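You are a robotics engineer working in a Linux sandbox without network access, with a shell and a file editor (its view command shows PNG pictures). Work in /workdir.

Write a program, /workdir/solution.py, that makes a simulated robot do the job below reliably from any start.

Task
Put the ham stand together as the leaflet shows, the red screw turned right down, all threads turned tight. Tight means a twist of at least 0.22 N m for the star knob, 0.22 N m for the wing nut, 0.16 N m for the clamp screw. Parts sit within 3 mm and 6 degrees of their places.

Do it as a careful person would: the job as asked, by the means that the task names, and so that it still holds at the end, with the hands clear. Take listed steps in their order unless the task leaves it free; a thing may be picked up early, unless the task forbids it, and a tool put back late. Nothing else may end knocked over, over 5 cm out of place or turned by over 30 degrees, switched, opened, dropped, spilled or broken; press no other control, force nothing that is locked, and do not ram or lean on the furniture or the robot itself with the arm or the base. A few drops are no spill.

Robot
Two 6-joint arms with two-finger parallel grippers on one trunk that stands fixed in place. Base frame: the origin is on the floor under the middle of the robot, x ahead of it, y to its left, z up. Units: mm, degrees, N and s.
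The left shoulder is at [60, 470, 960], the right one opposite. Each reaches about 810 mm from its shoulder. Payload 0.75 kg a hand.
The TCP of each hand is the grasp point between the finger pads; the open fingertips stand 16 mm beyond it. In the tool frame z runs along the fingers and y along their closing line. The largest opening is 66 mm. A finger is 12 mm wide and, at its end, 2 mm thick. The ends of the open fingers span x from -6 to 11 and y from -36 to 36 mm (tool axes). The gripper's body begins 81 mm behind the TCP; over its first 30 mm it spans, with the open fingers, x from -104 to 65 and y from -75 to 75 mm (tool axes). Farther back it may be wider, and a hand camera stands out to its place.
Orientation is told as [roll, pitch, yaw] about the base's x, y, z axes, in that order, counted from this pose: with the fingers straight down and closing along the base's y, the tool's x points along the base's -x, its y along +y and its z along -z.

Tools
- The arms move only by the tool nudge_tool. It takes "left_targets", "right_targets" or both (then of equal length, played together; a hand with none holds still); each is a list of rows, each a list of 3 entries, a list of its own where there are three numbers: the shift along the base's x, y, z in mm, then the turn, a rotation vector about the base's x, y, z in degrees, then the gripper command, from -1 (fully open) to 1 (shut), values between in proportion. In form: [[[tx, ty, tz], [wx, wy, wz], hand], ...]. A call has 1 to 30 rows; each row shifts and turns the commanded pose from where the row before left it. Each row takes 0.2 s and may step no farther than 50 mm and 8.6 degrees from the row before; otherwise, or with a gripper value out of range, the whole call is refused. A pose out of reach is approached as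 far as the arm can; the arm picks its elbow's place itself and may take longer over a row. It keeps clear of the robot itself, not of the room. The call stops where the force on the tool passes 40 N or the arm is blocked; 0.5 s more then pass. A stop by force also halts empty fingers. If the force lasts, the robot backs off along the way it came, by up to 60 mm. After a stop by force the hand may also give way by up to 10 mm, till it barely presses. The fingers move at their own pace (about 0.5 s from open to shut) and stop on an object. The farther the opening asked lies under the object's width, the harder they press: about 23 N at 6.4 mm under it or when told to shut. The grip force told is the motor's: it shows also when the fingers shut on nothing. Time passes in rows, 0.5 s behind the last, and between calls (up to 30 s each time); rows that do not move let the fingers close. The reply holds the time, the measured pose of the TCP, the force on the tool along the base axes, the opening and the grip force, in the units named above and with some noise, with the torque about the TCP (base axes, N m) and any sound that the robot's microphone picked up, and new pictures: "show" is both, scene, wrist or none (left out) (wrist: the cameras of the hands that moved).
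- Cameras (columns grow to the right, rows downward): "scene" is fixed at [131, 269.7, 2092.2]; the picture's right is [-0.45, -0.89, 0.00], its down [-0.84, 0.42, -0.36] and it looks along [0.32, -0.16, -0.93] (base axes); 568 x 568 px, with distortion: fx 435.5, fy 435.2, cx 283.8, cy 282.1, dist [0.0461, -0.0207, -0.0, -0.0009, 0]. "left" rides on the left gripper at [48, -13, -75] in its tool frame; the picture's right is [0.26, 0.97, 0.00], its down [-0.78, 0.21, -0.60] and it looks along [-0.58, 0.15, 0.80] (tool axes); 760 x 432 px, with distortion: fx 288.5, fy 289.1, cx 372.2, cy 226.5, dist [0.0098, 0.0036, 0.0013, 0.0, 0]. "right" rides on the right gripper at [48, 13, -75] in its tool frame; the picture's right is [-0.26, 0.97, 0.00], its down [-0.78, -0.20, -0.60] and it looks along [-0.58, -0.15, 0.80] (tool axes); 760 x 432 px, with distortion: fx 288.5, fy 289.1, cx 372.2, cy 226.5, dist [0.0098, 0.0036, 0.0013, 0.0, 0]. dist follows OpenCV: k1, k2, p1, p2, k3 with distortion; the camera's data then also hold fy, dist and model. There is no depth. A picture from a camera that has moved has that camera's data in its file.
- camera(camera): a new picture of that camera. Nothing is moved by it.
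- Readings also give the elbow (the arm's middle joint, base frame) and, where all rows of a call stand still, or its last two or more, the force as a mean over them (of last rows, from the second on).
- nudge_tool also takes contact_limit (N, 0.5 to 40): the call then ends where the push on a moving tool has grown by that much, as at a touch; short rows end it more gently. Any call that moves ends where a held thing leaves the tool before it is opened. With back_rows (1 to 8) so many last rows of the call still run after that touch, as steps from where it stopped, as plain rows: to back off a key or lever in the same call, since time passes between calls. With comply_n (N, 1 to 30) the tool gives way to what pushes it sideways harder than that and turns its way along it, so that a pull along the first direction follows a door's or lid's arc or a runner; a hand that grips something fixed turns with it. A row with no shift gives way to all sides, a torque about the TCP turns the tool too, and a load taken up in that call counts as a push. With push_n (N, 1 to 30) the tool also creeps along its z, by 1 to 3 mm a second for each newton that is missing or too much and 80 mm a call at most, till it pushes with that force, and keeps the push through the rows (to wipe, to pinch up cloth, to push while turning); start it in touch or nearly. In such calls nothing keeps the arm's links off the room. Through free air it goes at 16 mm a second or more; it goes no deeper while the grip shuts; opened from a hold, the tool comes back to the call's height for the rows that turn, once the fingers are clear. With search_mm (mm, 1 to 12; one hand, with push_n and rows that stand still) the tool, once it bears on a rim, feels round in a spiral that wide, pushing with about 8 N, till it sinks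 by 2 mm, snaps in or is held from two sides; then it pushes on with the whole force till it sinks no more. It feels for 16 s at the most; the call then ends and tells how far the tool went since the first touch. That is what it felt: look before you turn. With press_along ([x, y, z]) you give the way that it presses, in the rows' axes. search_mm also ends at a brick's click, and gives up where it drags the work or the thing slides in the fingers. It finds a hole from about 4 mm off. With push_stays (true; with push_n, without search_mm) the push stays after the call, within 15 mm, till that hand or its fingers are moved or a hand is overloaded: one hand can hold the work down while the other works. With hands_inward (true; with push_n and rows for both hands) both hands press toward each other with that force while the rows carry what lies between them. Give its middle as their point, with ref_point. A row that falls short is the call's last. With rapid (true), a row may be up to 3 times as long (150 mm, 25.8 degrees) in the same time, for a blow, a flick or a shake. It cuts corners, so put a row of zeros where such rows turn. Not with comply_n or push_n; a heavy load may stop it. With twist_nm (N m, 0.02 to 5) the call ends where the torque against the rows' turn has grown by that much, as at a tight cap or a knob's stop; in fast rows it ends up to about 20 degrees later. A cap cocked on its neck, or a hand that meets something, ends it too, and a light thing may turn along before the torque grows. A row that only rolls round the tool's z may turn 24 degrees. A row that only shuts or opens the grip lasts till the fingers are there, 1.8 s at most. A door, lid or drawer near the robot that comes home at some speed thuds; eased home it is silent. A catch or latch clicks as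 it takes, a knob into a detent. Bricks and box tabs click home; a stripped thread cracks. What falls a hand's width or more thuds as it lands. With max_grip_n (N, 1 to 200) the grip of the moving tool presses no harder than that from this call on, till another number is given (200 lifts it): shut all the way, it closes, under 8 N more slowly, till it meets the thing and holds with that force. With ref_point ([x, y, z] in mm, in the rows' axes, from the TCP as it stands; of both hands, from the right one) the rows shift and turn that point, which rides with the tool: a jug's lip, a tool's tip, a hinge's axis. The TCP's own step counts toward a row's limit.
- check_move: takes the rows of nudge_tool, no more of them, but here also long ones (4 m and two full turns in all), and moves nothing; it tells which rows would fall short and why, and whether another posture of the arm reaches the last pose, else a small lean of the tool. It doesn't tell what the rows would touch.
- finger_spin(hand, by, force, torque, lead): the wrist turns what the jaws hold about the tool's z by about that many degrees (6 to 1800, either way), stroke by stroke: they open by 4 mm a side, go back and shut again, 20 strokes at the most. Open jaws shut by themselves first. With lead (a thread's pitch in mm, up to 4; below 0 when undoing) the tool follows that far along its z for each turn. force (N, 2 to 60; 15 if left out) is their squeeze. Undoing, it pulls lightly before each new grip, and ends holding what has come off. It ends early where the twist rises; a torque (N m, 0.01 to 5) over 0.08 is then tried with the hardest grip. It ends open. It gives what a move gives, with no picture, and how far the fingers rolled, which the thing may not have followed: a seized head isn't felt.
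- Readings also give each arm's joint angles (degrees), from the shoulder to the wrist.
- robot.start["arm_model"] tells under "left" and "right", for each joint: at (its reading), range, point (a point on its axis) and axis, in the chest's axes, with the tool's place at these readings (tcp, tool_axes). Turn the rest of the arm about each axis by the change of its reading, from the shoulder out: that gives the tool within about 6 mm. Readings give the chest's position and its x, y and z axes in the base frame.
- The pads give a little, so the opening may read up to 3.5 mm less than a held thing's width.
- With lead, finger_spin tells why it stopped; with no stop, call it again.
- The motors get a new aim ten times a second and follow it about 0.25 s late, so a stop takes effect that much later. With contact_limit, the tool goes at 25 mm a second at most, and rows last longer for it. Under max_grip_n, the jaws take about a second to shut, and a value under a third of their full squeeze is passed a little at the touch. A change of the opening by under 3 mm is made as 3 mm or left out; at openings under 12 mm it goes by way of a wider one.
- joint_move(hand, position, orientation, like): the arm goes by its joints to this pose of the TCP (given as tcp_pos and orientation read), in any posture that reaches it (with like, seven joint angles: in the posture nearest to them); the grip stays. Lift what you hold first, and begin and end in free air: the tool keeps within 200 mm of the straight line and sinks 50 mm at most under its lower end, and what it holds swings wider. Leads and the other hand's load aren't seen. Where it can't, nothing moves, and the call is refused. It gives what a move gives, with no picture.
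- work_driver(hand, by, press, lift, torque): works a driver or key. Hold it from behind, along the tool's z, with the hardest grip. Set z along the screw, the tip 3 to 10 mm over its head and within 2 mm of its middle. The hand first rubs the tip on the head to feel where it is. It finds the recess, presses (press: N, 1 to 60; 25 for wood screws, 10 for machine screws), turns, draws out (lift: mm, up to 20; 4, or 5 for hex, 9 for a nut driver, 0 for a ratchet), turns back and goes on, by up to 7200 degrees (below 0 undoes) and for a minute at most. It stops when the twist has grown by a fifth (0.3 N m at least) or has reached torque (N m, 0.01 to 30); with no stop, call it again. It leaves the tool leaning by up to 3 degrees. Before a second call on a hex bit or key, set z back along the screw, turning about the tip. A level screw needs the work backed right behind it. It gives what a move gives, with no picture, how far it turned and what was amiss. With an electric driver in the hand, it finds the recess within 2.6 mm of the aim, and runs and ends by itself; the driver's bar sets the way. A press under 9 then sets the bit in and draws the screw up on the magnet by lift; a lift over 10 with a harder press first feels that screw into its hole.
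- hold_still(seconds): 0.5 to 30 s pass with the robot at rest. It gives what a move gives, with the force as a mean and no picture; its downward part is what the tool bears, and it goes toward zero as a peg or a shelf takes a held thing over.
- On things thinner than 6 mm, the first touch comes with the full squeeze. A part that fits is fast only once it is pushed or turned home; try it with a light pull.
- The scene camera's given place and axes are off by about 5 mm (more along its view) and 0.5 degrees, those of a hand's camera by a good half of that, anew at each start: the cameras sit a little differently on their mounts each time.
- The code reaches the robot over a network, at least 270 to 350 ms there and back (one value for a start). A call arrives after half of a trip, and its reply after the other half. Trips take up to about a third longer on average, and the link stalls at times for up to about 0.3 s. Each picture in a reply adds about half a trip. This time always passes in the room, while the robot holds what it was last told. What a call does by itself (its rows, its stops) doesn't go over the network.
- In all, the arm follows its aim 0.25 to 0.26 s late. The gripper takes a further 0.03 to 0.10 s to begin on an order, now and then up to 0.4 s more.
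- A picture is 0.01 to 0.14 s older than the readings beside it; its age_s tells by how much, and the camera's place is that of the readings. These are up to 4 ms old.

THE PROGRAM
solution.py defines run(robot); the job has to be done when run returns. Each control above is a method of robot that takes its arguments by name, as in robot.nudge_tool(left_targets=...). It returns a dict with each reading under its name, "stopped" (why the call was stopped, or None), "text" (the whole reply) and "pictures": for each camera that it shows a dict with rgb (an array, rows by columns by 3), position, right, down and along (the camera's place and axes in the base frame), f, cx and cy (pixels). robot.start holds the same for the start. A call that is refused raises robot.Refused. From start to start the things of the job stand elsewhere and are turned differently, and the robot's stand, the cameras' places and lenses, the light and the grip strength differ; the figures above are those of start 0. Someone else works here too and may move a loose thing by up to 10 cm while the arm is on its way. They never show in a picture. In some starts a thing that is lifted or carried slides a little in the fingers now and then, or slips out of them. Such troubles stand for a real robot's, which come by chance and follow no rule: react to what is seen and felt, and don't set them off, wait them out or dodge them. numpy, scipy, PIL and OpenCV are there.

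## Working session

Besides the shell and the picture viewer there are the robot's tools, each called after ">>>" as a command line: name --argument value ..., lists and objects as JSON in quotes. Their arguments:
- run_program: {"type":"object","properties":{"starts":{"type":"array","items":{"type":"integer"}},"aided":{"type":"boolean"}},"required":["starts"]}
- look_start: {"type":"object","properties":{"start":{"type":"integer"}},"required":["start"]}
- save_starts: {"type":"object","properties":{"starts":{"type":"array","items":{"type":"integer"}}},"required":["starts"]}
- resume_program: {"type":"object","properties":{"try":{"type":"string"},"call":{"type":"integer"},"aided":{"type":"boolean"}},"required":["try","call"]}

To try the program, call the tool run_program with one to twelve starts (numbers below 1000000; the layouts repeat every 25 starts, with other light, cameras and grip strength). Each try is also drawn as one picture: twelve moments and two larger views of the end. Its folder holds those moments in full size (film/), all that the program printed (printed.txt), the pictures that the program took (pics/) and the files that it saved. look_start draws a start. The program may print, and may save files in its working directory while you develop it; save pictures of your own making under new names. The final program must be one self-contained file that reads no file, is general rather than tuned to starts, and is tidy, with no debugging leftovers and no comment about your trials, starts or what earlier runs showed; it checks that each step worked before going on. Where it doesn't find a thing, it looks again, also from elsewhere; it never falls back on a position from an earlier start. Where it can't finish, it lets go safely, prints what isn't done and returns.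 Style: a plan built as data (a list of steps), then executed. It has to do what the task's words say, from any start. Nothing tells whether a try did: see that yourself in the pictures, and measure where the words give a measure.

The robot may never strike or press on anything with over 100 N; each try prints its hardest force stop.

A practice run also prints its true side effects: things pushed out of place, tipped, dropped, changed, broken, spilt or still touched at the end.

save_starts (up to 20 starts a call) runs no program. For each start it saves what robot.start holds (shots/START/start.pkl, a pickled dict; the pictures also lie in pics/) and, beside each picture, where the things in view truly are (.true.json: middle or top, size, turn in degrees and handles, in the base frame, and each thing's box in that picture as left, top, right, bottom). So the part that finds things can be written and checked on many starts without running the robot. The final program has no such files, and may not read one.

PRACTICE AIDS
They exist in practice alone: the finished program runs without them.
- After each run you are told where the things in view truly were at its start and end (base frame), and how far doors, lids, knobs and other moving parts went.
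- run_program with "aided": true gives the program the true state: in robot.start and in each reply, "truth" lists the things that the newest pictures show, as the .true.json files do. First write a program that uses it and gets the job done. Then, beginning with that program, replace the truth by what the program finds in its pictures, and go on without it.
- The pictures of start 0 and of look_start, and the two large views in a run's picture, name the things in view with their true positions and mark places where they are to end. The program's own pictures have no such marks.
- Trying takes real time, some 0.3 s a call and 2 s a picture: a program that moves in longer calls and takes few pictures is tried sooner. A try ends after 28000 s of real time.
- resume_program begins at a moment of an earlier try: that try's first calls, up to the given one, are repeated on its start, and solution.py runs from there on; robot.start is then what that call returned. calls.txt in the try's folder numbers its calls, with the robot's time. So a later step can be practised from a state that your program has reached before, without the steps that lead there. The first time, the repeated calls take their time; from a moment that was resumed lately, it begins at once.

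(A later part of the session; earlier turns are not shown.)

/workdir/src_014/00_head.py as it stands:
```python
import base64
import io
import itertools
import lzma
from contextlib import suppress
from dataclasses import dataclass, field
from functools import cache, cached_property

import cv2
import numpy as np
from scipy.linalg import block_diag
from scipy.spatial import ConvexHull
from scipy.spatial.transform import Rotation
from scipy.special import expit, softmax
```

```bash
cd /workdir; cat src/00_head.py src/10_geometry.py src/20_shapes.py src/30_arm.py
```

```text
import base64
import io
import itertools
import lzma
from contextlib import contextmanager, suppress
from dataclasses import dataclass, field
from functools import cache, cached_property

import cv2
import numpy as np
from scipy.linalg import block_diag
from scipy.spatial import ConvexHull
from scipy.spatial.transform import Rotation
from scipy.special import expit, softmax

# ---------------------------------------------------------------------------------------------
# Geometry. Poses are 4 x 4 matrices; lengths are mm. The world frame lies on the counter under
# the middle of the stand's board, x across the board away from the robot, y along it, z up.
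# ---------------------------------------------------------------------------------------------
EX, EY, EZ = np.eye(3)
norm = np.linalg.norm


def unit(v):
    return v / np.maximum(norm(v, axis=-1, keepdims=True), 1e-12)


def turn(vector):
    """The rotation matrix of a rotation vector in degrees."""
    return cv2.Rodrigues(np.radians(np.asarray(vector, float)))[0]


def turn_vector(rotation):
    return np.degrees(Rotation.from_matrix(rotation[..., :3, :3]).as_rotvec())


def pose(position=(0, 0, 0), rotation=np.eye(3)):
    matrix = np.eye(4)
    matrix[:3, :3], matrix[:3, 3] = rotation, position
    return matrix


def spun(axis, degrees):
    return pose(rotation=turn(np.asarray(axis, float) * degrees))


def inverse(matrix):
    return pose(-matrix[:3, :3].T @ matrix[:3, 3], matrix[:3, :3].T)


def apply(matrix, points):
    return np.asarray(points, float) @ matrix[:3, :3].T + matrix[:3, 3]


def shifted(matrix, offset):
    moved = matrix.copy()
    moved[..., :3, 3] += offset
    return moved


def backed(tool, distance):
    """A tool drawn back along its fingers."""
    return shifted(tool, -distance * tool[..., :3, 2])


def about(point, vector):
    """The motion that turns the world about a point by a rotation vector."""
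    rotation = turn(vector)
    return pose(point - rotation @ point, rotation)


def blend(first, second, share):
    rotation = turn(share * turn_vector(second[:3, :3] @ first[:3, :3].T)) @ first[:3, :3]
    return pose(first[:3, 3] + share * (second[:3, 3] - first[:3, 3]), rotation)


def angle(a, b):
    return np.degrees(np.arccos(np.clip(np.sum(unit(a) * unit(b), axis=-1), -1, 1)))


def swing(a, b):
    """The shortest rotation vector that takes direction a to direction b."""
    axis = np.cross(a, b)
    if norm(axis) < 1e-9:
        axis = np.cross(a, EX if abs(a[0]) < 0.9 else EY)
    return unit(axis) * angle(a, b)


def heading(direction):
    return np.degrees(np.arctan2(direction[1], direction[0]))


def wrap(degrees, period=360):
    return (degrees + period / 2) % period - period / 2


def box(xs, ys, zs):
    return np.array(list(itertools.product(xs, ys, zs)), float)


def lathe(profile, at=(0, 0), sides=28):
    """A convex body of revolution from (radius, height) pairs."""
    a = np.arange(sides) * 2 * np.pi / sides
    grow = 2 / (1 + np.cos(np.pi / sides))
    return np.concatenate([np.c_[at[0] + grow * r * np.cos(a), at[1] + grow * r * np.sin(a), np.full(sides, z)]
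                           for r, z in profile])


def plate(outline, half):
    """A convex outline in the x-z plane, extruded to both sides along y."""
    return np.array([(x, y, z) for x, z in outline for y in (-half, half)], float)


def prism(outline, low, high):
    return np.array([(x, y, z) for x, y in outline for z in (low, high)], float)


def rounded(half_x, half_y, radius):
    a = np.radians(np.arange(0, 91, 22.5))
    return [(sx * (half_x - radius + radius * np.cos(t)), sy * (half_y - radius + radius * np.sin(t)))
            for sx in (-1, 1) for sy in (-1, 1) for t in a]


def copies(piece, count):
    return [apply(spun(EZ, 360 * k / count), piece) for k in range(count)]


def star(tip, valley, low, high):
    """A six-lobed grip."""
    edge = [(0, tip), (6, tip - 0.12 * (tip - valley)), (14, tip - 0.5 * (tip - valley)), (30, valley)]
    lobe = [(r * np.cos(np.radians(a)), s * r * np.sin(np.radians(a))) for a, r in edge for s in (-1, 1)]
    return copies(prism(lobe + [(0, 0)], low, high), 6)


def bore(x, radius, z, up, y=0.0):
    """The mouth of a round hole: its rim and the way it faces."""
    return lathe([(radius, z)], (x, y)), up * EZ


def through(xs, radius, height):
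    return [bore(x, radius, z, up) for x in xs for z, up in ((0, -1), (height, 1))]


def planes_of(piece):
    planes = ConvexHull(piece).equations
    return planes[np.unique(planes.round(5), axis=0, return_index=True)[1]]


def edges_of(piece, spacing):
    """Short stretches of a convex piece's edges: the middle, the stretch and the two faces' planes of each."""
    hull, rows = ConvexHull(piece), []
    for face, k in itertools.product(range(len(hull.simplices)), range(3)):
        other = hull.neighbors[face, k]
        if other > face and hull.equations[face, :3] @ hull.equations[other, :3] < 0.99999:
            rows += [np.r_[row, hull.equations[face], hull.equations[other]]
                     for row in stretches(*piece[np.delete(hull.simplices[face], k)], spacing)]
    return np.array(rows)


def stretches(start, stop, spacing):
    count = int(norm(stop - start) / spacing) + 1
    return [np.r_[start + (stop - start) * (k + 0.5) / count, (stop - start) / count] for k in range(count)]


def skin(pieces, spacing):
    """Points that cover the surfaces of convex pieces, their corners among them."""
    points = [np.vstack(pieces)]
    for piece in pieces:
        for a, b, c in piece[ConvexHull(piece).simplices]:
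            steps = int(2 * max(norm(b - a), norm(c - a), norm(c - b)) / spacing) + 1
            u, v = np.mgrid[:steps + 1, :steps + 1].reshape(2, -1) / steps
            points.append((a + np.outer(u, b - a) + np.outer(v, c - a))[u + v < 1.0001])
    points = np.vstack(points)
    return points[np.unique(np.floor(points / spacing), axis=0, return_index=True)[1]]


def carry(poses, points):
    """Points as each of many poses places them."""
    return np.swapaxes(poses[..., :3, :3] @ points.T + poses[..., :3, 3:], -1, -2)


def cross_matrix(vectors):
    return -np.cross(vectors[..., None, :], np.eye(3))


# ---------------------------------------------------------------------------------------------
# The kit. A part's frame has its origin in the middle of its underside and z up as it is built in.
# ---------------------------------------------------------------------------------------------
@dataclass
class Shape:
    """A union of convex pieces."""
    pieces: list
    mouths: list = field(default_factory=list)
    symmetry: int = 1       # turns about z that leave it the same; 0 for a round thing
    flips: bool = False     # whether it is the same upside down
    hollow: tuple = (0, 0)  # half the size of a cavity that is open at the top

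    def __post_init__(self):
        self.corners = np.vstack(self.pieces)
        self.planes = [planes_of(piece) for piece in self.pieces]
        self.low, self.high = self.corners.min(0), self.corners.max(0)
        self.middle = (self.low + self.high) / 2
        self.radius = norm(self.corners - self.middle, axis=1).max()

    @cached_property
    def bulk(self):
        """The middle of its volume."""
        return np.average([piece.mean(0) for piece in self.pieces], axis=0,
                          weights=[ConvexHull(piece).volume for piece in self.pieces])

    @cached_property
    def skin(self):
        points = skin(self.pieces, 4.0)
        return points[(abs(points[:, :2]) >= self.hollow).any(1) | (points[:, 2] < 2)]

    @cached_property
    def edges(self):
        return np.vstack([edges_of(piece, 1.5 + self.radius / 40) for piece in self.pieces])

    @cached_property
    def rims(self):
        """Short stretches of the mouths' rims: the middle, the stretch, the way out of the hole and the way it faces."""
        rows = [np.r_[row, unit(row[:3] - rim.mean(0)), facing] for rim, facing in self.mouths
                for a, b in zip(rim, np.roll(rim, -1, 0)) for row in stretches(a, b, 2.5)]
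        return np.reshape(rows, (-1, 12))

    def hit(self, origin, rays):
        """How far along each ray from one point the shape is met."""
        nearest = np.full(len(rays), np.inf)
        for planes in self.planes:
            slope = rays @ planes[:, :3].T
            reach = -(planes[:, :3] @ origin + planes[:, 3]) / np.where(abs(slope) < 1e-9, 1e-9, slope)
            enter, leave = np.where(slope < -1e-9, reach, 0).max(1), np.where(slope >= -1e-9, reach, np.inf).min(1)
            nearest = np.where(enter < leave, np.minimum(nearest, enter), nearest)
        return nearest

    def distance(self, points):
        """How far points lie outside the shape (below zero: inside), at least."""
        return np.min([(points @ p[:, :3].T + p[:, 3]).max(-1) for p in self.planes], axis=0)


def square_mouth(half_x, half_y, z, y=0.0):
    return np.array([(1, 1, 0), (-1, 1, 0), (-1, -1, 0), (1, -1, 0)]) * (half_x, half_y, 0) + (0.0, y, z), EZ


WING = [(6, 1), (11.4, 1.7), (18.3, 8.5), (20, 15), (18, 19), (13, 19.6), (7.2, 10)]
PARTS = {
    'ring': Shape([lathe([(19, 0), (19, 10)])], through([0], 4.6, 10), 0, True),
    'column': Shape([lathe([(15, 0), (15, 12), (12, 14.5)]),
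                     lathe([(12, 14.5), (13.6, 22), (15, 30), (14.4, 40), (12.9, 52), (12.5, 65)]),
                     lathe([(12.5, 65), (15, 68), (15, 80)])], through([0], 4.6, 80), 0),
    'sleeve': Shape([lathe([(9, 0), (9, 30)])], through([0], 4.6, 30), 0, True),
    'yoke': Shape(copies(plate([(64, 0), (64, 28), (32, 28), (9, 11), (9, 0)], 13), 2)
                  + [box((-9, 9), (-13, 13), (0, 11))], through([-48, 48], 4.8, 28), 2),
    'bar': Shape([box((-64, 64), (-13, 13), (0, 12))],
                 through([-48, 48], 4.8, 12) + through([0], 4.3, 12), 2, True),
    'knob': Shape([lathe([(9, 0), (9, 16.3)])] + star(17, 13.2, 16.3, 27), [bore(0, 4.3, 0, -1)], 6),
    'screw': Shape([lathe([(3.1, 0), (3.9, 0.8), (3.9, 24.5)]), lathe([(8, 24.5), (8, 32.8)])]
                   + star(15, 11.2, 32.8, 43.1), [], 6),
    'foot': Shape([box((-60, 60), (-22, 22), (0, 8)), box((-12, 12), (-12, 12), (8, 28))],
                  through([-44, 44], 4.8, 8) + [square_mouth(6.5, 6.5, 28)], 2),
    'nut': Shape([lathe([(8, 0), (8, 10)])] + copies(plate(WING, 1.4), 2), through([0], 4.2, 10), 2),
    'cradle': Shape([box((-6, 6), (-6, 6), (0, 30))]
                    + copies(plate([(0, 29), (8, 29), (50, 51.5), (48.3, 55.5), (0, 33)], 19), 2), [], 2),
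    'dish': Shape([np.vstack([prism(rounded(55, 28, 7), 4, 18), prism(rounded(52, 25, 6), 0, 0)])], [], 2, hollow=(52.5, 25.5)),
    'pin': Shape([lathe([(5, 0), (6, 1), (6, 59), (5, 60)])], [], 0, True),
}

# The ways a part may be found lying, as the direction in its frame that points up.
UP, DOWN, SIDE = (0, 0, 1), (0, 0, -1), (0, 1, 0)
LIES = {'ring': [UP, SIDE], 'column': [UP, DOWN, SIDE], 'sleeve': [UP, SIDE], 'yoke': [UP, DOWN, SIDE],
        'bar': [UP, SIDE], 'knob': [UP, DOWN, SIDE], 'screw': [UP, DOWN, SIDE, (1, 1, 0)], 'foot': [UP, DOWN, SIDE, (1, 0, -4)],
        'nut': [UP, DOWN, SIDE, (1, 1.7, 0), (-1, 1.7, 0)], 'cradle': [UP, DOWN, SIDE, (-1.1, 0, 1)],
        'dish': [UP], 'pin': [UP, SIDE]}


def attitudes(kind, ups, step):
    """The distinct rotations, so many degrees apart, in which one of these directions of a part points up."""
    found, symmetry = [], PARTS[kind].symmetry
    for up in unit(np.array(ups, float)):
        period = 360 if abs(up[2]) < 1 else 360 / symmetry if symmetry else step
        found += [turn(yaw * EZ) @ turn(swing(up, EZ)) for yaw in np.arange(0, period, step)]
    return found


MAT_TOP, DECK = 8.0, 33.0
ROD_Y, ROD_X, ROD_TOP = 155.0, 48.0, 205.5
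STUD_Y, STUD_X, STUD_TOP = -145.0, 44.0, 53.0
PIN_Y, PIN_X = -62.0, 55.0
RECESS_Y = 34.8
BOARD = Shape([box((-75, 75), (-200, 200), (MAT_TOP, DECK))],
              [bore(x, 6.6, DECK, 1, PIN_Y) for x in (-PIN_X, PIN_X)] + [square_mouth(29, 56, DECK, RECESS_Y)])
RODS, STUDS = ([lathe([(4, DECK), (4, top - 0.8), (3.2, top)], (side * x, y), 20) for side in (-1, 1)]
               for x, y, top in ((ROD_X, ROD_Y, ROD_TOP), (STUD_X, STUD_Y, STUD_TOP)))
POSTS = Shape(RODS + STUDS)
LEAFLET = Shape([plate([(-96.5, 0), (-95.5, 0), (53, 260), (52, 260)], 210)])     # its printed face
LEAFLET_STAND = plate([(-98, 0), (98, 0), (52, 266)], 212)

# One finger of a shut gripper, and the rest of the hand, in the tool's frame.
FINGER = [np.vstack([box((-2, 8.5), (0, 2), (16,)), box((-24, 21), (5, 27), (-45,))]),
          np.vstack([plate([(15 + 14 * np.cos(a), -53 + 14 * np.sin(a)) for a in np.radians(range(-30, 111, 20))], 10)
                     + (0, 15.5, 0), box((-35, 17), (6, 25), (-74,)), box((-30,), (5, 27), (-45,))])]
HAND_BODY = [box((-30, 22), (-75, 75), (-108, -76)), box((22, 65), (-24, 24), (-108, -73)),
             box((-125, -57), (-21, 21), (-145, -90)), box((-57, 12), (-21, 21), (-140, -108)),
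             lathe([(36, -137), (36, -215)], sides=12)]


def fingers(opening):
    return [(piece + (0, opening / 2, 0)) * (1, side, 1) for side in (-1, 1) for piece in FINGER]


# ---------------------------------------------------------------------------------------------
# The arms. Joint angles are degrees, poses here are told from the shoulder.
# ---------------------------------------------------------------------------------------------
ELBOW_OUT, UPPER_ARM, FOREARM, HAND = 60.0, 300.0, 300.0, 199.8
SHOULDERS = {'left': np.array([60.0, 470.0, 960.0]), 'right': np.array([60.0, -470.0, 960.0])}
JOINT_LOW = np.array([-170, -95, 24, -165, 12, -168.0])
JOINT_HIGH = np.array([170, 67, 160, 165, 123, 168.0])
FINGERS_DOWN = np.diag([-1.0, 1.0, -1.0])
WIDEST = 66.0
COUNTER = 900.0
LEVEL = np.diag([1, 1, 0.12])       # weights under which the height hardly counts


class Trouble(Exception):
    """Something did not come out as it should."""


class Stopped(Trouble):
    """The robot ended a move early."""

    @property
    def is_slip(self):
        return 'left the tool' in str(self)

    @property
    def is_twist(self):
        return 'torque grew' in str(self)


class NoWay(Trouble):
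    """Something stands between the arm and its goal."""


class Lost(Trouble):
    """A part is not where it was thought to be."""


class GiveUp(Exception):
    """Further tries are of no use."""


def hinge(axis, degrees):
    """Rotation matrices about the base's y (axis 1) or z (axis 2) for an array of angles."""
    c, s = np.cos(np.radians(degrees)), np.sin(np.radians(degrees))
    i, j = (axis + 1) % 3, (axis + 2) % 3
    matrix = np.zeros(np.shape(degrees) + (3, 3))
    matrix[..., axis, axis], matrix[..., i, i], matrix[..., j, j] = 1, c, c
    matrix[..., i, j], matrix[..., j, i] = -s, s
    return matrix


def links(joints):
    """The elbow's and the wrist's place and the tool's rotation."""
    q = np.moveaxis(np.asarray(joints, float), -1, 0)
    upper = hinge(2, q[0]) @ hinge(1, q[1])
    fore = upper @ hinge(1, q[2])
    elbow = upper @ np.array([ELBOW_OUT, 0, UPPER_ARM])
    return elbow, elbow + FOREARM * fore[..., 2], fore @ hinge(2, q[3]) @ hinge(1, q[4]) @ hinge(2, q[5])


def forward(joints):
    _, wrist, rotation = links(joints)
    tool = np.zeros(wrist.shape[:-1] + (4, 4))
    tool[..., :3, :3], tool[..., :3, 3], tool[..., 3, 3] = rotation, wrist + HAND * rotation[..., 2], 1
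    return tool


def backward(tool):
    """The joint angles for tool poses, elbow up; out of reach, the elbow's angle is below its range."""
    wrist = tool[..., :3, 3] - HAND * tool[..., :3, 2]
    upper, lead = np.hypot(ELBOW_OUT, UPPER_ARM), np.arctan2(ELBOW_OUT, UPPER_ARM)
    bend = np.arccos(np.clip((np.sum(wrist ** 2, -1) - upper ** 2 - FOREARM ** 2) / (2 * upper * FOREARM), -1, 1))
    waist = np.degrees(np.arctan2(wrist[..., 1], wrist[..., 0]))
    shoulder = np.degrees(np.arctan2(np.hypot(wrist[..., 0], wrist[..., 1]), wrist[..., 2]) - lead
                          - np.arctan2(FOREARM * np.sin(bend), upper + FOREARM * np.cos(bend)))
    elbow = np.degrees(bend + lead)
    w = np.swapaxes(hinge(2, waist) @ hinge(1, shoulder + elbow), -1, -2) @ tool[..., :3, :3]
    hand = np.degrees([np.arctan2(w[..., 1, 2], w[..., 0, 2]), np.arccos(np.clip(w[..., 2, 2], -1, 1)),
                       np.arctan2(w[..., 2, 1], -w[..., 2, 0])])
    return np.stack([waist, shoulder, elbow, *hand], -1)


def leeway(joints):
    """How many degrees the joint that is nearest to the end of its working range has left."""
    return np.minimum(joints - JOINT_LOW, JOINT_HIGH - joints).min(-1)


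def strain(joints):
    """How bad postures are: near the end of a joint's range, and stretched out, where the arm is least steady."""
    spare = np.stack([leeway(joints) / 4, (joints[..., 2] - JOINT_LOW[2]) / 12])
    return np.where(spare[0] > 0, 2.5 * np.exp(-abs(spare)).sum(0), np.inf)


def aim(bearing, tilt, roll=0.0):
    """The tool's rotation with the fingers leaning out of the vertical toward a bearing."""
    return hinge(2, bearing) @ hinge(1, -np.asarray(tilt)) @ FINGERS_DOWN @ hinge(2, -np.asarray(roll))


def droop(joints):
    """How far the soft joints give way to the arm's weight, and the friction that holds each back."""
    elbow, wrist, rotation = links(joints)
    q = np.moveaxis(np.asarray(joints, float), -1, 0)
    hand, fore = wrist + HAND / 2 * rotation[..., 2], (elbow + wrist) / 2
    upper = 0.4 * elbow + 0.7 * fore + 0.9 * hand
    lower = 0.7 * fore + 0.9 * hand - 1.6 * elbow
    outward = hinge(2, q[0])[..., 0]
    shoulder, bend, none = np.sum(upper * outward, -1) / 102, np.sum(lower * outward, -1) / 102, 0 * q[0]
    pitch_axis = (hinge(2, q[0]) @ hinge(1, q[1] + q[2]) @ hinge(2, q[3]))[..., 1]
    load = np.cross(hand - wrist, -EZ) * 0.9 / 102
    sag = [none, 0.16 * shoulder, 0.17 * bend, 0.8 * np.sum(load * unit(wrist - elbow), -1),
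           0.3 * np.sum(load * pitch_axis, -1), none]
    friction = [none + 0.28, 0.15 + 0.06 * abs(shoulder), none + 0.45, none + 0.13, none + 0.11, none + 0.22]
    return np.stack(sag, -1), np.stack(friction, -1)


class Arm:
    """One arm: its readings, its calibration and the rows that move it."""

    def __init__(self, robot, side):
        self.robot, self.side = robot, side
        self.read(robot.start)
        self.base = pose(SHOULDERS[side])       # the shoulder in the world
        self.offsets = np.zeros(6)              # true joint angles less their readings
        self.given_mount = inverse(forward(self.joints)) @ self.camera_pose(robot.start['pictures'][side])
        self.mount = self.given_mount           # the camera in the tool's frame
        self.way = np.zeros(6)                  # the way that each joint has last moved
        self.aimed = self.joints - 0.75 * droop(self.joints)[0]
        self.width = self.opening
        self.hand = 1 if side == 'left' else -1
        self.parked = backward(pose([190, 0, 200], aim(0, 0))) + 60 * self.hand * np.eye(6)[0]

    def read(self, reply):
        side = self.side
        rotation = Rotation.from_euler('xyz', reply[side + '_orientation'], degrees=True).as_matrix()
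        self.joints = backward(pose(reply[side + '_tcp_pos'] - SHOULDERS[side], rotation @ FINGERS_DOWN))
        self.opening = reply[side + '_opening']
        self.force, self.torque = np.array(reply[side + '_ft_force']), np.array(reply[side + '_wrist_torque'])

    def camera_pose(self, picture):
        return shifted(picture_pose(picture), -SHOULDERS[self.side])

    def place(self, joints):
        """Where the tool truly is at these readings."""
        return self.base @ forward(joints + self.offsets)

    def solve(self, tool):
        return backward(inverse(self.base) @ tool) - self.offsets

    @property
    def tool(self):
        return self.place(self.joints)

    def send(self, aims, wait=False, **options):
        """Commands joint angles as rows, after waiting for the fingers if told so."""
        last, grip = forward(self.aimed), float(np.clip(1 - 2 * self.width / WIDEST, -1, 1))
        rows = [[[0, 0, 0], [0, 0, 0], grip]] * wait
        for joints in aims:
            goal = forward(joints)
            shift, spin = goal[:3, 3] - last[:3, 3], turn_vector(goal[:3, :3] @ last[:3, :3].T)
            count = int(max(norm(shift) / 49, norm(spin) / 8.5)) + 1
            rows += [[(shift / count).tolist(), (spin / count).tolist(), grip]] * count
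            last, self.aimed = goal, joints
        for first in range(0, len(rows), 30):
            reply = self.robot.nudge_tool(**{self.side + '_targets': rows[first:first + 30]}, **options)
            self.read(reply)
            if reply['stopped']:
                self.way[:] = 0
                self.anchor()
                raise Stopped(reply['stopped'])

    def anchor(self):
        """In free air: takes the readings as the result of what was last commanded."""
        sag, friction = droop(self.joints)
        self.aimed = self.joints - sag + friction * self.way

    def follow(self, path, free=True, **options):
        """Goes along joint angles, leading each joint by its sag and its friction."""
        path, reached, ways = np.asarray(path), self.joints.copy(), []
        for joints in path:
            moves = abs(joints - reached) > 0.08
            self.way[moves], reached[moves] = np.sign(joints - reached)[moves], joints[moves]
            ways.append(self.way.copy())
        sag, friction = droop(path)
        self.send(path - sag + friction * ways, **options)
        if free:
            self.anchor()

    def travel(self, stops):
        """Goes by the joints through some postures, easing off at the end."""
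        path = [self.joints]
        for stop in stops:
            start = path[-1]
            count = int(max(norm((forward(stop) - forward(start))[:3, 3]) / 40, norm(stop - start) / 11)) + 1
            path += [start + (stop - start) * k / count for k in range(1, count + 1)]
        ending = [path[-2] + (path[-1] - path[-2]) * share for share in (0.6, 0.9, 1.0)]
        self.follow(path[1:-1] + ending)

    def slide(self, goal, pace=12.0, **options):
        """Moves the tool straight to a pose, so many mm a row."""
        start = self.tool
        spin = norm(turn_vector(goal[:3, :3] @ start[:3, :3].T))
        count = int(max(norm(goal[:3, 3] - start[:3, 3]) / pace, spin / 6)) + 1
        shares = np.r_[np.arange(1, count), count - 0.3, count] / count
        self.follow(self.solve(np.array([blend(start, goal, share) for share in shares])), **options)

    def fix(self, joints, points, goals, weights, first=3):
        """Joint angles, changed from the wrist or the elbow on, that bring some points of the tool nearest to their goals."""
        movable = np.eye(6)[first:]
        placed = carry(self.place(joints + np.r_[np.zeros((1, 6)), 0.1 * movable]), points) @ weights
        slope = (placed[1:] - placed[0]).reshape(len(movable), -1) / 0.1
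        step = np.linalg.solve(slope @ slope.T + 0.1 * np.eye(len(movable)), slope @ (goals @ weights - placed[0]).ravel())
        return joints + step @ movable

    def nudged(self, joints, points, offset):
        """Joint angles in which the wrist has taken some points of the tool aside."""
        return self.fix(joints, points, apply(self.place(joints), points) + offset, LEVEL)

    def trim(self, goal, points, weights, tolerance):
        """Makes up for what friction has left undone, with the finest joints that can; tells what is left."""
        goals, resisted = apply(goal, points), np.zeros(3)

        def miss(joints):
            return norm((apply(self.place(joints), points) - goals) @ weights, axis=1).max()

        for coarse in (True, True, True, True, False, False, False):
            wrist, elbow = (self.fix(self.joints, points, goals, weights, first) for first in (3, 2))
            fine = [joints for joints in (wrist, elbow) if miss(joints) < tolerance and abs(joints - self.joints).max() < 3]
            if miss(self.joints) > tolerance and (coarse or miss(self.joints) > miss(wrist) + tolerance / 2):
                self.follow([(*fine, self.solve(goal))[0] if coarse else wrist])
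                resisted += np.mean(goals - apply(self.tool, points), axis=0) * (coarse and not fine)
            if norm(resisted) > 13:
                break
        return miss(self.joints)

    def relax(self):
        """Takes the push off what the hand touches."""
        self.way[:] = 0
        self.follow([self.joints], free=False)

    def grip(self, width):
        self.width = width
        self.send([], wait=True)

    def look(self, held_width=0.0):
        """A view from the hand; a held thing spreads the fingers a little more than they read."""
        picture = self.robot.camera(camera=self.side)['pictures'][self.side]
        joints = backward(self.camera_pose(picture) @ inverse(self.given_mount))
        return View(picture, self, joints, np.clip(held_width - 0.5, self.opening, self.opening + 4))
```

```bash
cd /workdir; cat src/35_room.py src/38_net.py src/40_camera.py src/60_routes.py
```

```text
# ---------------------------------------------------------------------------------------------
# What stands in the way.
# ---------------------------------------------------------------------------------------------
MAT = box((-110, 110), (-550, 550), (0, MAT_TOP))
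WORKPLACE = [box((-134, 460), (-880, 880), (-30, 0)), MAT]
FITTINGS = ([lathe([(4.5, 0), (4.5, 19)], (70, y)) for y in (270, 340, 410, 470)]
            + [box((-22, 25), (y - 5, y + 5), (0, 16)) for y in (495, 445, -285, -335)]
            + [box((53, 87), (-414, -251), (0, 33)), box((54, 86), (-501, -469), (0, 25))]
            + [box((-86, -75), (y - 15, y + 15), (0, 25)) for y in (-115, 115)]
            + [box((-15, 15), (y - 5.5, y + 5.5), (0, 25)) for y in (-205.5, 205.5)])
CLUTTER = [box((395, 460), (-880, 880), (0, 330)), box((320, 400), (90, 880), (0, 330)),
           box((-130, 110), (600, 880), (0, 4)), box((-80, 60), (615, 880), (0, 35)), box((170, 330), (715, 880), (0, 35)),
           box((158, 330), (454, 690), (0, 16)), box((198, 330), (480, 660), (0, 55)), box((186, 330), (260, 434), (0, 16)),
           box((155, 262), (133, 206), (0, 33)), box((160, 400), (-880, -685), (0, 25)), lathe([(72, 0), (72, 73)], (27, -690)),
           prism([(222, -530), (240, -680), (400, -680), (400, -505)], 0, 200)]
FURNITURE = Shape([MAT] + FITTINGS[4:10])
FINGER_SKIN = np.vstack([skin([np.vstack([FINGER[0][:4], (FINGER[0][:4] + FINGER[0][4:]) / 2])], 3.0),
                         skin(FINGER, 7.0)])
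BODY_SKIN = skin(HAND_BODY, 11.0)
BODY_MARGIN = 5.0


def finger_skin(opening):
    return np.vstack([(FINGER_SKIN + (0, opening / 2, 0)) * (1, side, 1) for side in (-1, 1)])


class Relief:
    """Solids as seen from above: the height of what stands on each square millimetre."""
    CORNER, SIZE = np.array([-260, -880]), np.array([720, 1760])
    REACHES = (0, 1, 2, 4, 7, 12, 20)
    LINK_RADIUS = 42

    def __init__(self, solids, ground=None):
        top = np.full(self.SIZE, -400, np.float32) if ground is None else ground.top.copy()
        for solid in solids:
            self.stamp(top, solid)
        self.top, self.spread = top, None

    def stamp(self, top, solid):
        low = np.clip(np.floor(solid.min(0)[:2]) - self.CORNER, 0, self.SIZE).astype(int)
        high = np.clip(np.ceil(solid.max(0)[:2]) + 1 - self.CORNER, 0, self.SIZE).astype(int)
        x, y = np.ogrid[low[0]:high[0], low[1]:high[1]]
        roof, floor = np.inf, -np.inf
        for a, b, c, d in planes_of(solid):
            height = -(a * (x + self.CORNER[0]) + b * (y + self.CORNER[1]) + d - 0.3) / (c if abs(c) > 1e-6 else 1e-6)
            roof, floor = (np.minimum(roof, height), floor) if c > -1e-6 else (roof, np.maximum(floor, height))
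        patch = top[low[0]:high[0], low[1]:high[1]]
        np.maximum(patch, np.where(roof >= floor, roof - 0.3, -400), out=patch)

    def levels(self):
        """The relief, widened by each of the reaches and by the radius of the arm's links."""
        if self.spread is None:
            level, self.spread = np.round(self.top * 10).astype(np.int16), []
            for reach in range(self.REACHES[-1] + 1):
                if reach in self.REACHES:
                    self.spread.append(level.ravel())
                level = cv2.dilate(level, cv2.getStructuringElement((cv2.MORPH_CROSS, cv2.MORPH_RECT)[reach % 2], (3, 3)))
            side = 2 * (self.LINK_RADIUS - self.REACHES[-1]) - 9
            self.spread.append(cv2.dilate(level, np.ones((side, side), np.uint8)).ravel())
        return self.spread

    def cells(self, points):
        x = np.clip((points[..., 0] + (0.5 - self.CORNER[0])).astype(np.int32), 0, self.SIZE[0] - 1)
        y = np.clip((points[..., 1] + (0.5 - self.CORNER[1])).astype(np.int32), 0, self.SIZE[1] - 1)
        return x * self.SIZE[1] + y

    def height(self, points, reach=0):
        return self.levels()[self.REACHES.index(reach)][self.cells(np.asarray(points))] / 10

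    def clearance(self, poses, points):
        """The room, up to 20 mm, that is left round some points in each of many poses (below zero: they touch)."""
        levels, rooms = self.levels(), []
        for some in np.array_split(np.float32(poses), len(poses) // 100 + 1):
            placed = carry(some, np.float32(points))
            cells, z = self.cells(placed), 10 * placed[..., 2]
            room = np.full(z.shape, float(self.REACHES[-1]), np.float32)
            near = z < levels[-2][cells] + 10 * self.REACHES[-1]
            cells, z = cells[near], z[near]
            gaps = [reach ** 2 + (np.maximum(z - level[cells], 0) / 10) ** 2 for reach, level in zip(self.REACHES, levels[1:-1])]
            room[near] = np.minimum(np.sqrt(np.min(gaps, axis=0)), (z - levels[0][cells]) / 10)
            rooms.append(room.min(-1))
        return np.concatenate(rooms)

    def room_for(self, arm, joints, points=None):
        """The clearance of an arm in each of some postures, with these points (tool frame) beside its body."""
        tools = arm.place(joints)
        elbow, wrist, _ = links(joints + arm.offsets)
        line = apply(arm.base, elbow[:, None] + (wrist - elbow)[:, None] * np.linspace(0, 1, 12)[:, None])
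        room = np.minimum((line[..., 2] - self.levels()[-1][self.cells(line)] / 10).min(-1) - self.LINK_RADIUS,
                          self.clearance(tools, BODY_SKIN) - BODY_MARGIN)
        return room if points is None else np.minimum(room, self.clearance(tools, points))


@cache
def ground():
    return Relief(WORKPLACE + BOARD.pieces)


@cache
def furnishings():
    return Relief(FITTINGS + CLUTTER)


class Room:
    """The ground, which the fingertips may come close to, and the things on it, which they should not."""

    def __init__(self, solids, shunned=()):
        self.things, self.shunned = Relief(solids, furnishings()), shunned      # tool poses that have brought no luck
        self.whole = Relief([], ground())
        np.maximum(self.whole.top, self.things.top, out=self.whole.top)

    def risk(self, arm, tools, opening):
        """How bad each of these tool poses is: infinite if out of reach or in touch with something."""
        joints, points = arm.solve(tools), finger_skin(opening)
        risk = strain(joints)
        for other in self.shunned:
            risk += 4 * np.exp(-np.sum(((tools - other) / (0.45, 0.45, 0.45, 15)) ** 2, axis=(1, 2)))
        for measure, least, weight, fade in ((lambda some: ground().clearance(tools[some], points), 0.8, 3, 1.5),
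                                             (lambda some: self.whole.room_for(arm, joints[some]), 0, 5, 3),
                                             (lambda some: self.things.clearance(tools[some], points), 0.8, 10, 2.5)):
            some = np.isfinite(risk)
            if some.any():
                room = measure(some)
                risk[some] += np.where(room > least, weight * np.exp(-abs(room) / fade), np.inf)
        return risk

    def risk_along(self, arm, stages, opening):
        """The worst risk that each of some tools meets in going through stages."""
        risk = np.zeros(len(stages[0]))
        for tools in stages:
            risk[leeway(arm.solve(tools)) <= 0] = np.inf
        for tools in stages:
            some = np.isfinite(risk)
            risk[some] = np.maximum(risk[some], self.risk(arm, tools[some], opening))
        return risk


# ---------------------------------------------------------------------------------------------
# A small U-net tells for each 2 x 2 pixels what they show, and whether it is the mouth of a hole.
# ---------------------------------------------------------------------------------------------
LABELS = ['nothing', *PARTS, 'board', 'post', 'leaflet', 'hole']


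@cache
def network():
    """Its layers as (kernel, bias). Each stored filter serves four times, a quarter turn further each time."""
    stream, arrays, layers = io.BytesIO(lzma.decompress(base64.b85decode(''.join(WEIGHTS.split())))), [], []
    while header := stream.read(20):
        *sizes, scale = np.frombuffer(header, np.float32)
        arrays.append(scale * np.frombuffer(stream.read(int(np.prod(sizes))), np.int8).reshape(np.array(sizes, int)))
    for kernel, bias in zip(arrays[::2], arrays[1::2]):
        if bias.size == len(LABELS):
            layers.append((np.tile(kernel, (4, 1)), bias[0]))
        else:
            turned = [np.rot90(np.roll(kernel, k * kernel.shape[2] // 4 * bool(layers), 2), k) for k in range(4)]
            layers.append((np.concatenate(turned, 3), np.tile(bias[0], 4)))
    return layers


def segment(rgb, masked):
    """For each label a picture of half the size: its chance, from 0 to 255."""
    layers = iter(network())

    def convolve(x, stride=1):
        kernel, bias = next(layers)
        margin, (height, width, _) = (len(kernel) - stride) // 2, x.shape
        wide, total = np.pad(x, ((margin, margin), (margin, margin), (0, 0))), 0
        for i, j in np.ndindex(kernel.shape[:2]):
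            total += wide[i:i + height:stride, j:j + width:stride] @ kernel[i, j]
        return total + bias

    def block(x):
        return x + convolve(np.maximum(convolve(x / np.sqrt(np.mean(x * x, 2, keepdims=True) + 0.1)), 0))

    def doubled(x):
        return cv2.resize(x, None, fx=2, fy=2)

    rows, columns = masked.shape
    colours = np.log((rgb + 12.0) / 100) @ [(0.55, 4, -2.5), (0.55, -4, -2.5), (0.55, 0, 5)]
    x = np.tile(np.float32([0, 0, 0, 1]), (rows + -rows % 32, columns + -columns % 32, 1))
    x[:rows, :columns] = np.dstack([colours * (masked == 0)[..., None], masked])
    x, skips, scores = np.maximum(convolve(x, 2), 0), [], 0
    for _ in range(4):
        skips.append(x)
        x = block(convolve(np.max([x[::2, ::2], x[::2, 1::2], x[1::2, ::2], x[1::2, 1::2]], axis=0)))
    x = block(x)
    for depth in (3, 2, 1, 0):
        x = block(skips[depth] + doubled(convolve(x)))
        if depth < 3:
            scores = convolve(x) + (doubled(scores) if depth < 2 else 0)
    scores = np.moveaxis(scores[:rows // 2, :columns // 2], 2, 0)
    chances = np.concatenate([softmax(scores[:-1], axis=0), expit(scores[-1:])])
    return dict(zip(LABELS, np.ascontiguousarray(chances * 255 + 0.5).astype(np.uint8)))


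# ---------------------------------------------------------------------------------------------
# Pictures, and the calibration of an arm from the pictures of its own camera.
# ---------------------------------------------------------------------------------------------
def picture_pose(picture):
    left, _, right = np.linalg.svd(np.c_[picture['right'], picture['down'], picture['along']])
    return pose(picture['position'], left @ right)


class View:
    """A picture from a hand's camera, with the arm's joint angles and the opening of its fingers."""

    def __init__(self, picture, arm, joints, opening):
        self.rgb, self.arm, self.joints, self.opening = picture['rgb'], arm, joints, opening
        self.size = np.array(self.rgb.shape[1::-1])
        self.focus = np.array([picture['f'], picture.get('fy', picture['f'])])
        self.centre = np.array([picture['cx'], picture['cy']])
        self.dist = np.array(picture.get('dist', np.zeros(5)), float)
        self.pose = arm.place(joints) @ arm.mount

    def local(self, points):
        return (points - self.pose[:3, 3]) @ self.pose[:3, :3]

    def pixels(self, local):
        flat = np.clip(local[..., :2] / np.maximum(local[..., 2:], 1.0), -30, 30)
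        k1, k2, p1, p2, k3 = self.dist
        near = np.clip(flat, -1.6, 1.6)
        r = np.minimum(np.sum(flat ** 2, -1, keepdims=True), 2.6)
        bent = flat * (1 + r * (k1 + r * (k2 + r * k3))) + 2 * near * (near @ (p2, p1))[..., None] + r * (p2, p1)
        return bent * self.focus + self.centre

    def project(self, points):
        return self.pixels(self.local(points))

    def flat(self, pixels):
        """Where pixels lie on the plane at depth one."""
        matrix = np.array([[self.focus[0], 0, self.centre[0]], [0, self.focus[1], self.centre[1]], [0, 0, 1]])
        return cv2.undistortPoints(np.array(pixels, float).reshape(-1, 1, 2), matrix, self.dist).reshape(-1, 2)

    def rays(self, pixels):
        flat = self.flat(pixels)
        return unit(np.c_[flat, np.ones(len(flat))] @ self.pose[:3, :3].T)

    @cached_property
    def covered(self):
        return self.blind(1.0)

    @cached_property
    def clear(self):
        """The pixels that lie well away from the fingers and the picture's edge."""
        return cv2.erode(1 - self.covered, np.ones((5, 5), np.uint8), borderValue=0)

    @cached_property
    def labels(self):
        return segment(self.rgb, self.covered)

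    def is_clear(self, pixels):
        column, row = np.moveaxis(np.clip(pixels + 0.5, 0, self.size - 1).astype(int), -1, 0)
        return self.clear[row, column] > 0

    def shows(self, points):
        local = self.local(points)
        return (local[..., 2] > 20) & self.is_clear(self.pixels(local))

    def chance(self, label, pixels):
        """How likely it is that a grid of pixels shows this."""
        return cv2.remap(self.labels[label], np.float32((pixels - 0.5) / 2), None, cv2.INTER_LINEAR) / 255

    def border(self, label, pixels, normals, is_rim, reach):
        """How many pixels along its normal the label's border lies from each pixel, and how much that counts."""
        steps = np.outer(reach, np.linspace(-1.5, 1.5, 31))
        lines = pixels[:, None] + normals[:, None] * steps[..., None]
        inside = np.where(is_rim[:, None], self.chance('hole', lines), self.chance(label, lines)) - 0.5
        before, after = inside[:, :-1], inside[:, 1:]
        places = steps[:, :-1] + 0.1 * reach[:, None] * before / np.maximum(before - after, 1e-6)
        places[(before <= 0) | (after > 0) | ~self.is_clear(lines[:, 1:])] = np.inf
        offset = places[np.arange(len(places)), abs(places).argmin(1)]
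        found = offset < np.inf
        return np.where(found, offset, 2 * reach * np.sign(inside[:, 15])), np.where(found, 1.0, 0.2)

    @cached_property
    def soft(self):
        return cv2.GaussianBlur(np.uint8(np.sqrt(self.rgb * 255.0)), (0, 0), 0.7)

    def edge(self, label, pixels, normals, is_rim, reach):
        """The same for the clearest edge in the picture itself, whatever its label."""
        steps = np.outer(reach, np.linspace(-2, 2, 33))

        def colours(across, along):
            lines = (pixels + along * normals[:, ::-1] * (1, -1))[:, None] + normals[:, None] * (steps + across)[..., None]
            return np.float32(cv2.remap(self.soft, np.float32(lines), None, cv2.INTER_LINEAR))

        contrast = norm(np.mean([colours(0.8, along) - colours(-0.8, along) for along in (-3, -1.5, 0, 1.5, 3)], axis=0), axis=-1)
        peaks = (contrast >= np.roll(contrast, 1, 1)) & (contrast >= np.roll(contrast, -1, 1)) & (abs(steps) < 1.8 * reach[:, None])
        clarity = peaks * contrast ** 2 / (contrast ** 2 + 3 * np.median(contrast, axis=1, keepdims=True) ** 2 + 36)
        best = np.arange(len(steps)), (clarity * np.exp(-0.5 * (steps / reach[:, None]) ** 2)).argmax(1)
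        return steps[best], clarity[best]

    def blind(self, margin):
        """The pixels that the hand's own fingers may cover."""
        mask = np.zeros(self.size[::-1], np.uint8)
        for piece in fingers(self.opening):
            local = apply(inverse(self.arm.mount), piece)
            grown = local[:, None] + margin * box((-1, 1), (-1, 1), (0,))
            cv2.fillConvexPoly(mask, cv2.convexHull(self.pixels(grown.reshape(-1, 3)).round().astype(np.int32)), 1)
        return mask


def feature_tracks(views):
    """Spots that three or more views share: for each sighting its view, its spot and its flat position."""
    sift, found, groups = cv2.SIFT_create(2000, contrastThreshold=0.02), [], {}
    for view in views:
        keys, marks = sift.detectAndCompute(cv2.cvtColor(view.rgb, cv2.COLOR_RGB2GRAY), 1 - view.blind(4.0))
        found.append((view.flat([np.subtract(key.pt, 0.25) for key in keys]), np.sqrt(marks / marks.sum(1)[:, None])))

    def root(item):
        while groups.setdefault(item, item) != item:
            item = groups[item]
        return item

    for i, j in itertools.combinations(range(len(views)), 2):
        likeness = found[i][1] @ found[j][1].T
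        own, other, back = np.arange(len(likeness)), likeness.argmax(1), likeness.argmax(0)
        best = likeness[own, other]
        likeness[own, other] = 0
        sure = (1 - best < 0.64 * (1 - likeness.max(1))) & (back[other] == own)
        if sure.sum() < 20:
            continue
        own, other = own[sure], other[sure]
        _, fits = cv2.findEssentialMat(found[i][0][own], found[j][0][other], np.eye(3), cv2.RANSAC, 0.999, 0.0035)
        if fits is not None and fits.sum() >= 18:
            for a, b in zip(own[fits[:, 0] > 0], other[fits[:, 0] > 0]):
                groups[root((i, a))] = root((j, b))
    tracks = {}
    for item in list(groups):
        tracks.setdefault(root(item), []).append(item)
    tracks = [track for track in tracks.values() if 3 <= len(track) == len({view for view, _ in track})]
    sightings = [(view, spot, found[view][0][key]) for spot, track in enumerate(tracks) for view, key in track]
    return [np.array(column) for column in zip(*sightings)]


def summed(index, values, count):
    total = np.zeros((count,) + values.shape[1:])
    np.add.at(total, index, values)
    return total


def calibrate(arm, views):
    """Fits the joint offsets and the camera's mount so that the views agree; returns the spots that they share."""
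    seen_in, spot, flat = feature_tracks(views)
    count, spots, joints = len(views), spot.max() + 1, np.array([view.joints for view in views])
    spread = np.r_[0.01, [1.5] * 4, 4, [3] * 3, [0.35] * 3, np.tile([0.2] * 3 + [0.04] * 3, count)]
    state = np.zeros(len(spread))

    def cameras(values):
        mount = arm.given_mount @ pose(values[6:9], turn(values[9:12]))
        poses, slack = arm.base @ forward(joints + values[:6]) @ mount, values[12:].reshape(-1, 6)
        poses[:, :3, 3] += slack[:, :3]
        poses[:, :3, :3] = Rotation.from_rotvec(slack[:, 3:], degrees=True).as_matrix() @ poses[:, :3, :3]
        return poses, mount

    for scale in (30, 20, 12, 8, 5, 3, 2, 1.5, 1, 1, 0.7, 0.7, 0.7, 0.7):
        poses = cameras(state)[0]
        origin, axes = poses[seen_in, :3, 3], poses[seen_in, :3, :3]
        if scale > 1:
            ray = unit(np.einsum('nij,nj->ni', axes, np.c_[flat, np.ones(len(flat))]))
            across = np.eye(3) - ray[:, :, None] * ray[:, None]
            firmness = summed(spot, across, spots) + 1e-9 * np.eye(3)
            points = np.linalg.solve(firmness, summed(spot, across @ origin[..., None], spots))[..., 0]
        offset = points[spot] - origin
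        local = np.einsum('nji,nj->ni', axes, offset)
        depth = np.maximum(local[:, 2:], 1)
        sound = (np.linalg.eigvalsh(firmness)[:, 0] > 0.003) & (summed(spot, depth[:, 0] < 30, spots) == 0)
        error = (local[:, :2] / depth - flat) * views[0].focus[0]
        weight = (sound[spot] / (1 + np.sum(error ** 2, 1) / scale ** 2) ** 1.5 / (0.5 * scale) ** 2)[:, None, None]
        by_point = np.concatenate([np.tile(np.eye(2), (len(flat), 1, 1)), (-local[:, :2] / depth)[..., None]], 2)
        by_point = views[0].focus[0] / depth[..., None] * by_point @ np.swapaxes(axes, 1, 2)
        by_camera = np.concatenate([-by_point, np.radians(by_point @ cross_matrix(offset))], 2)
        point_t, camera_t = weight * np.swapaxes(by_point, 1, 2), weight * np.swapaxes(by_camera, 1, 2)
        point_inverse = np.linalg.inv(summed(spot, point_t @ by_point, spots) + 1e-5 * np.eye(3))
        point_pull = summed(spot, point_t @ error[..., None], spots)
        mixed = np.zeros((spots, count, 6, 3))
        mixed[spot, seen_in] = camera_t @ by_point
        mixed = mixed.reshape(spots, -1, 3)
        reduced = mixed @ point_inverse
        normal = block_diag(*summed(seen_in, camera_t @ by_camera, count)) - np.tensordot(reduced, mixed, ((0, 2), (0, 2)))
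        pull = summed(seen_in, camera_t @ error[..., None], count).ravel() - (reduced @ point_pull).sum(0)[:, 0]
        moved = [cameras(state + 0.01 * step)[0] for step in np.eye(12, len(state))]
        chain = np.column_stack([np.c_[(m - poses)[:, :3, 3], turn_vector(m @ np.linalg.inv(poses))].ravel() * 100
                                 for m in moved] + [np.eye(6 * count)])
        step = -np.linalg.solve(chain.T @ normal @ chain + np.diag(spread ** -2), chain.T @ pull + state / spread ** 2)
        state += step
        points -= (point_inverse @ (point_pull + (chain @ step @ mixed)[..., None]))[..., 0]
    poses, arm.mount = cameras(state)
    arm.offsets = state[:6]
    for view, camera in zip(views, poses):
        view.pose = camera
    return points[sound & (summed(spot, norm(error, axis=1) < 1.2, spots) >= 3)]


def level(arm, views, points):
    """Turns and shifts the arm's base so that the counter, on which most of the spots lie, is the plane z = 0."""
    points = points[(abs(points[:, 2]) < 40) & (abs(points[:, 0] - 50) < 200)]
    terms, rng = np.c_[points[:, :2], np.ones(len(points))], np.random.default_rng(0)
    guesses = [np.linalg.lstsq(terms[some], points[some, 2], rcond=None)[0]
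               for some in rng.integers(len(points), size=(400, 3))]
    plane = max(guesses, key=lambda guess: np.sum(abs(terms @ guess - points[:, 2]) < 0.8))
    for scale in (1, 0.7, 0.5, 0.5):
        weight = 1 / (1 + ((terms @ plane - points[:, 2]) / scale) ** 2)
        plane = np.linalg.lstsq(terms * weight[:, None], points[:, 2] * weight, rcond=None)[0]
    rebase(arm, views, pose(rotation=turn(swing(np.r_[-plane[:2], 1], EZ))) @ pose(-plane[2] * EZ))


def rebase(arm, views, motion):
    arm.base = motion @ arm.base
    for view in views:
        view.pose = motion @ view.pose


# ---------------------------------------------------------------------------------------------
# Ways through the room, and places to look from.
# ---------------------------------------------------------------------------------------------
def between(start, stop):
    count = int(max(norm((forward(stop) - forward(start))[:3, 3]) / 8, norm(stop - start) / 3)) + 2
    return np.linspace(start, stop, count)


def route(arm, relief, goal, points):
    """Postures that lead from the arm's to the goal, with room for the hand and these points (tool frame)."""
    ends = np.array([arm.joints, goal])
    end_room, tools = relief.room_for(arm, ends, points), arm.place(ends)

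    def lifted(tool, lift, back=0.0):
        inward = unit((arm.base[:3, 3] - tool[:3, 3]) * (1, 1, 0))
        return np.clip(arm.solve(shifted(tool, lift * EZ + back * inward)), JOINT_LOW, JOINT_HIGH)

    def ways_out(tool):
        upward = [(30, 0), (70, 0), (120, 0), (120, 50), (180, 0), (180, 80), (250, 40), (250, 130)]
        rearward = [(40, 0), (40, 50), (90, 20), (70, 110)]
        return [lifted(tool, *step) for step in upward] + [lifted(backed(tool, back), lift) for back, lift in rearward]

    @cache
    def passable(start, stop, care):
        path = between(stops[start], stops[stop])
        away = norm(arm.place(path)[:, None, :3, 3] - tools[:, :3, 3], axis=-1)
        wanted = np.minimum((np.minimum(end_room - 1.2, 0.6 * care * end_room) + 0.1 * care * away).min(1), 14 * care)
        return start == stop or np.all(relief.room_for(arm, path, points) >= wanted)

    middle = arm.place(ends.mean(0))
    detours = [lifted(middle, max(height - middle[2, 3], 0), back) for height, back in ((180, 0), (270, 30), (320, 120), (320, 220))]
    exits, entries = ([end, *ways_out(tool)] for end, tool in zip(ends, tools))
    stops, count = np.array(exits + entries + detours), len(exits)
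    options = [[0, a, *via, b, count] for a in range(count) for b in range(count, 2 * count)
               for via in [[]] + [[k] for k in range(2 * count, len(stops))]]
    options.sort(key=lambda option: norm(np.diff(stops[option], axis=0) * (2, 2, 2, 1, 1, 1), axis=1).sum())
    for care, option in itertools.product((1.0, 0.6, 0.3), options):
        legs = [(a, b) for a, b in zip(option, option[1:]) if a != b]
        if all(passable(*leg, care) for leg in [legs[0], legs[-1], *legs[1:-1]]):
            return [stops[stop] for _, stop in legs]
    raise NoWay(f'the {arm.side} arm finds no free way')


def lookouts(arm, relief, target, distances, points):
    """Postures in which the hand's camera has a clear sight of a point: joint angles, camera poses and room."""
    bearing, tilt, distance, row = np.array(list(itertools.product(
        np.arange(-180, 180, 15), (-15, 0, 15, 30, 45, 60), distances, (-0.5, -0.25, 0.0)))).T
    rotation, mount = aim(bearing, tilt), arm.mount
    sight = rotation @ mount[:3, :3] @ unit(np.c_[0 * row, row, 1 + 0 * row])[..., None]
    tools = np.tile(np.eye(4), (len(row), 1, 1))
    tools[:, :3, :3], tools[:, :3, 3] = rotation, target - sight[..., 0] * distance[:, None] - rotation @ mount[:3, 3]
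    joints = arm.solve(tools)
    joints = joints[(leeway(joints) > 2) & (sight[:, 2, 0] < -0.25)]
    eyes = (arm.place(joints) @ mount)[:, :3, 3]
    line = eyes[:, None] + (target - eyes)[:, None] * np.linspace(0, 0.8, 30)[:, None]
    joints = joints[(line[..., 2] > relief.height(line)).all(1)]
    room = relief.room_for(arm, joints, points)
    return joints[room > 11], arm.place(joints[room > 11]) @ mount, room[room > 11]
```

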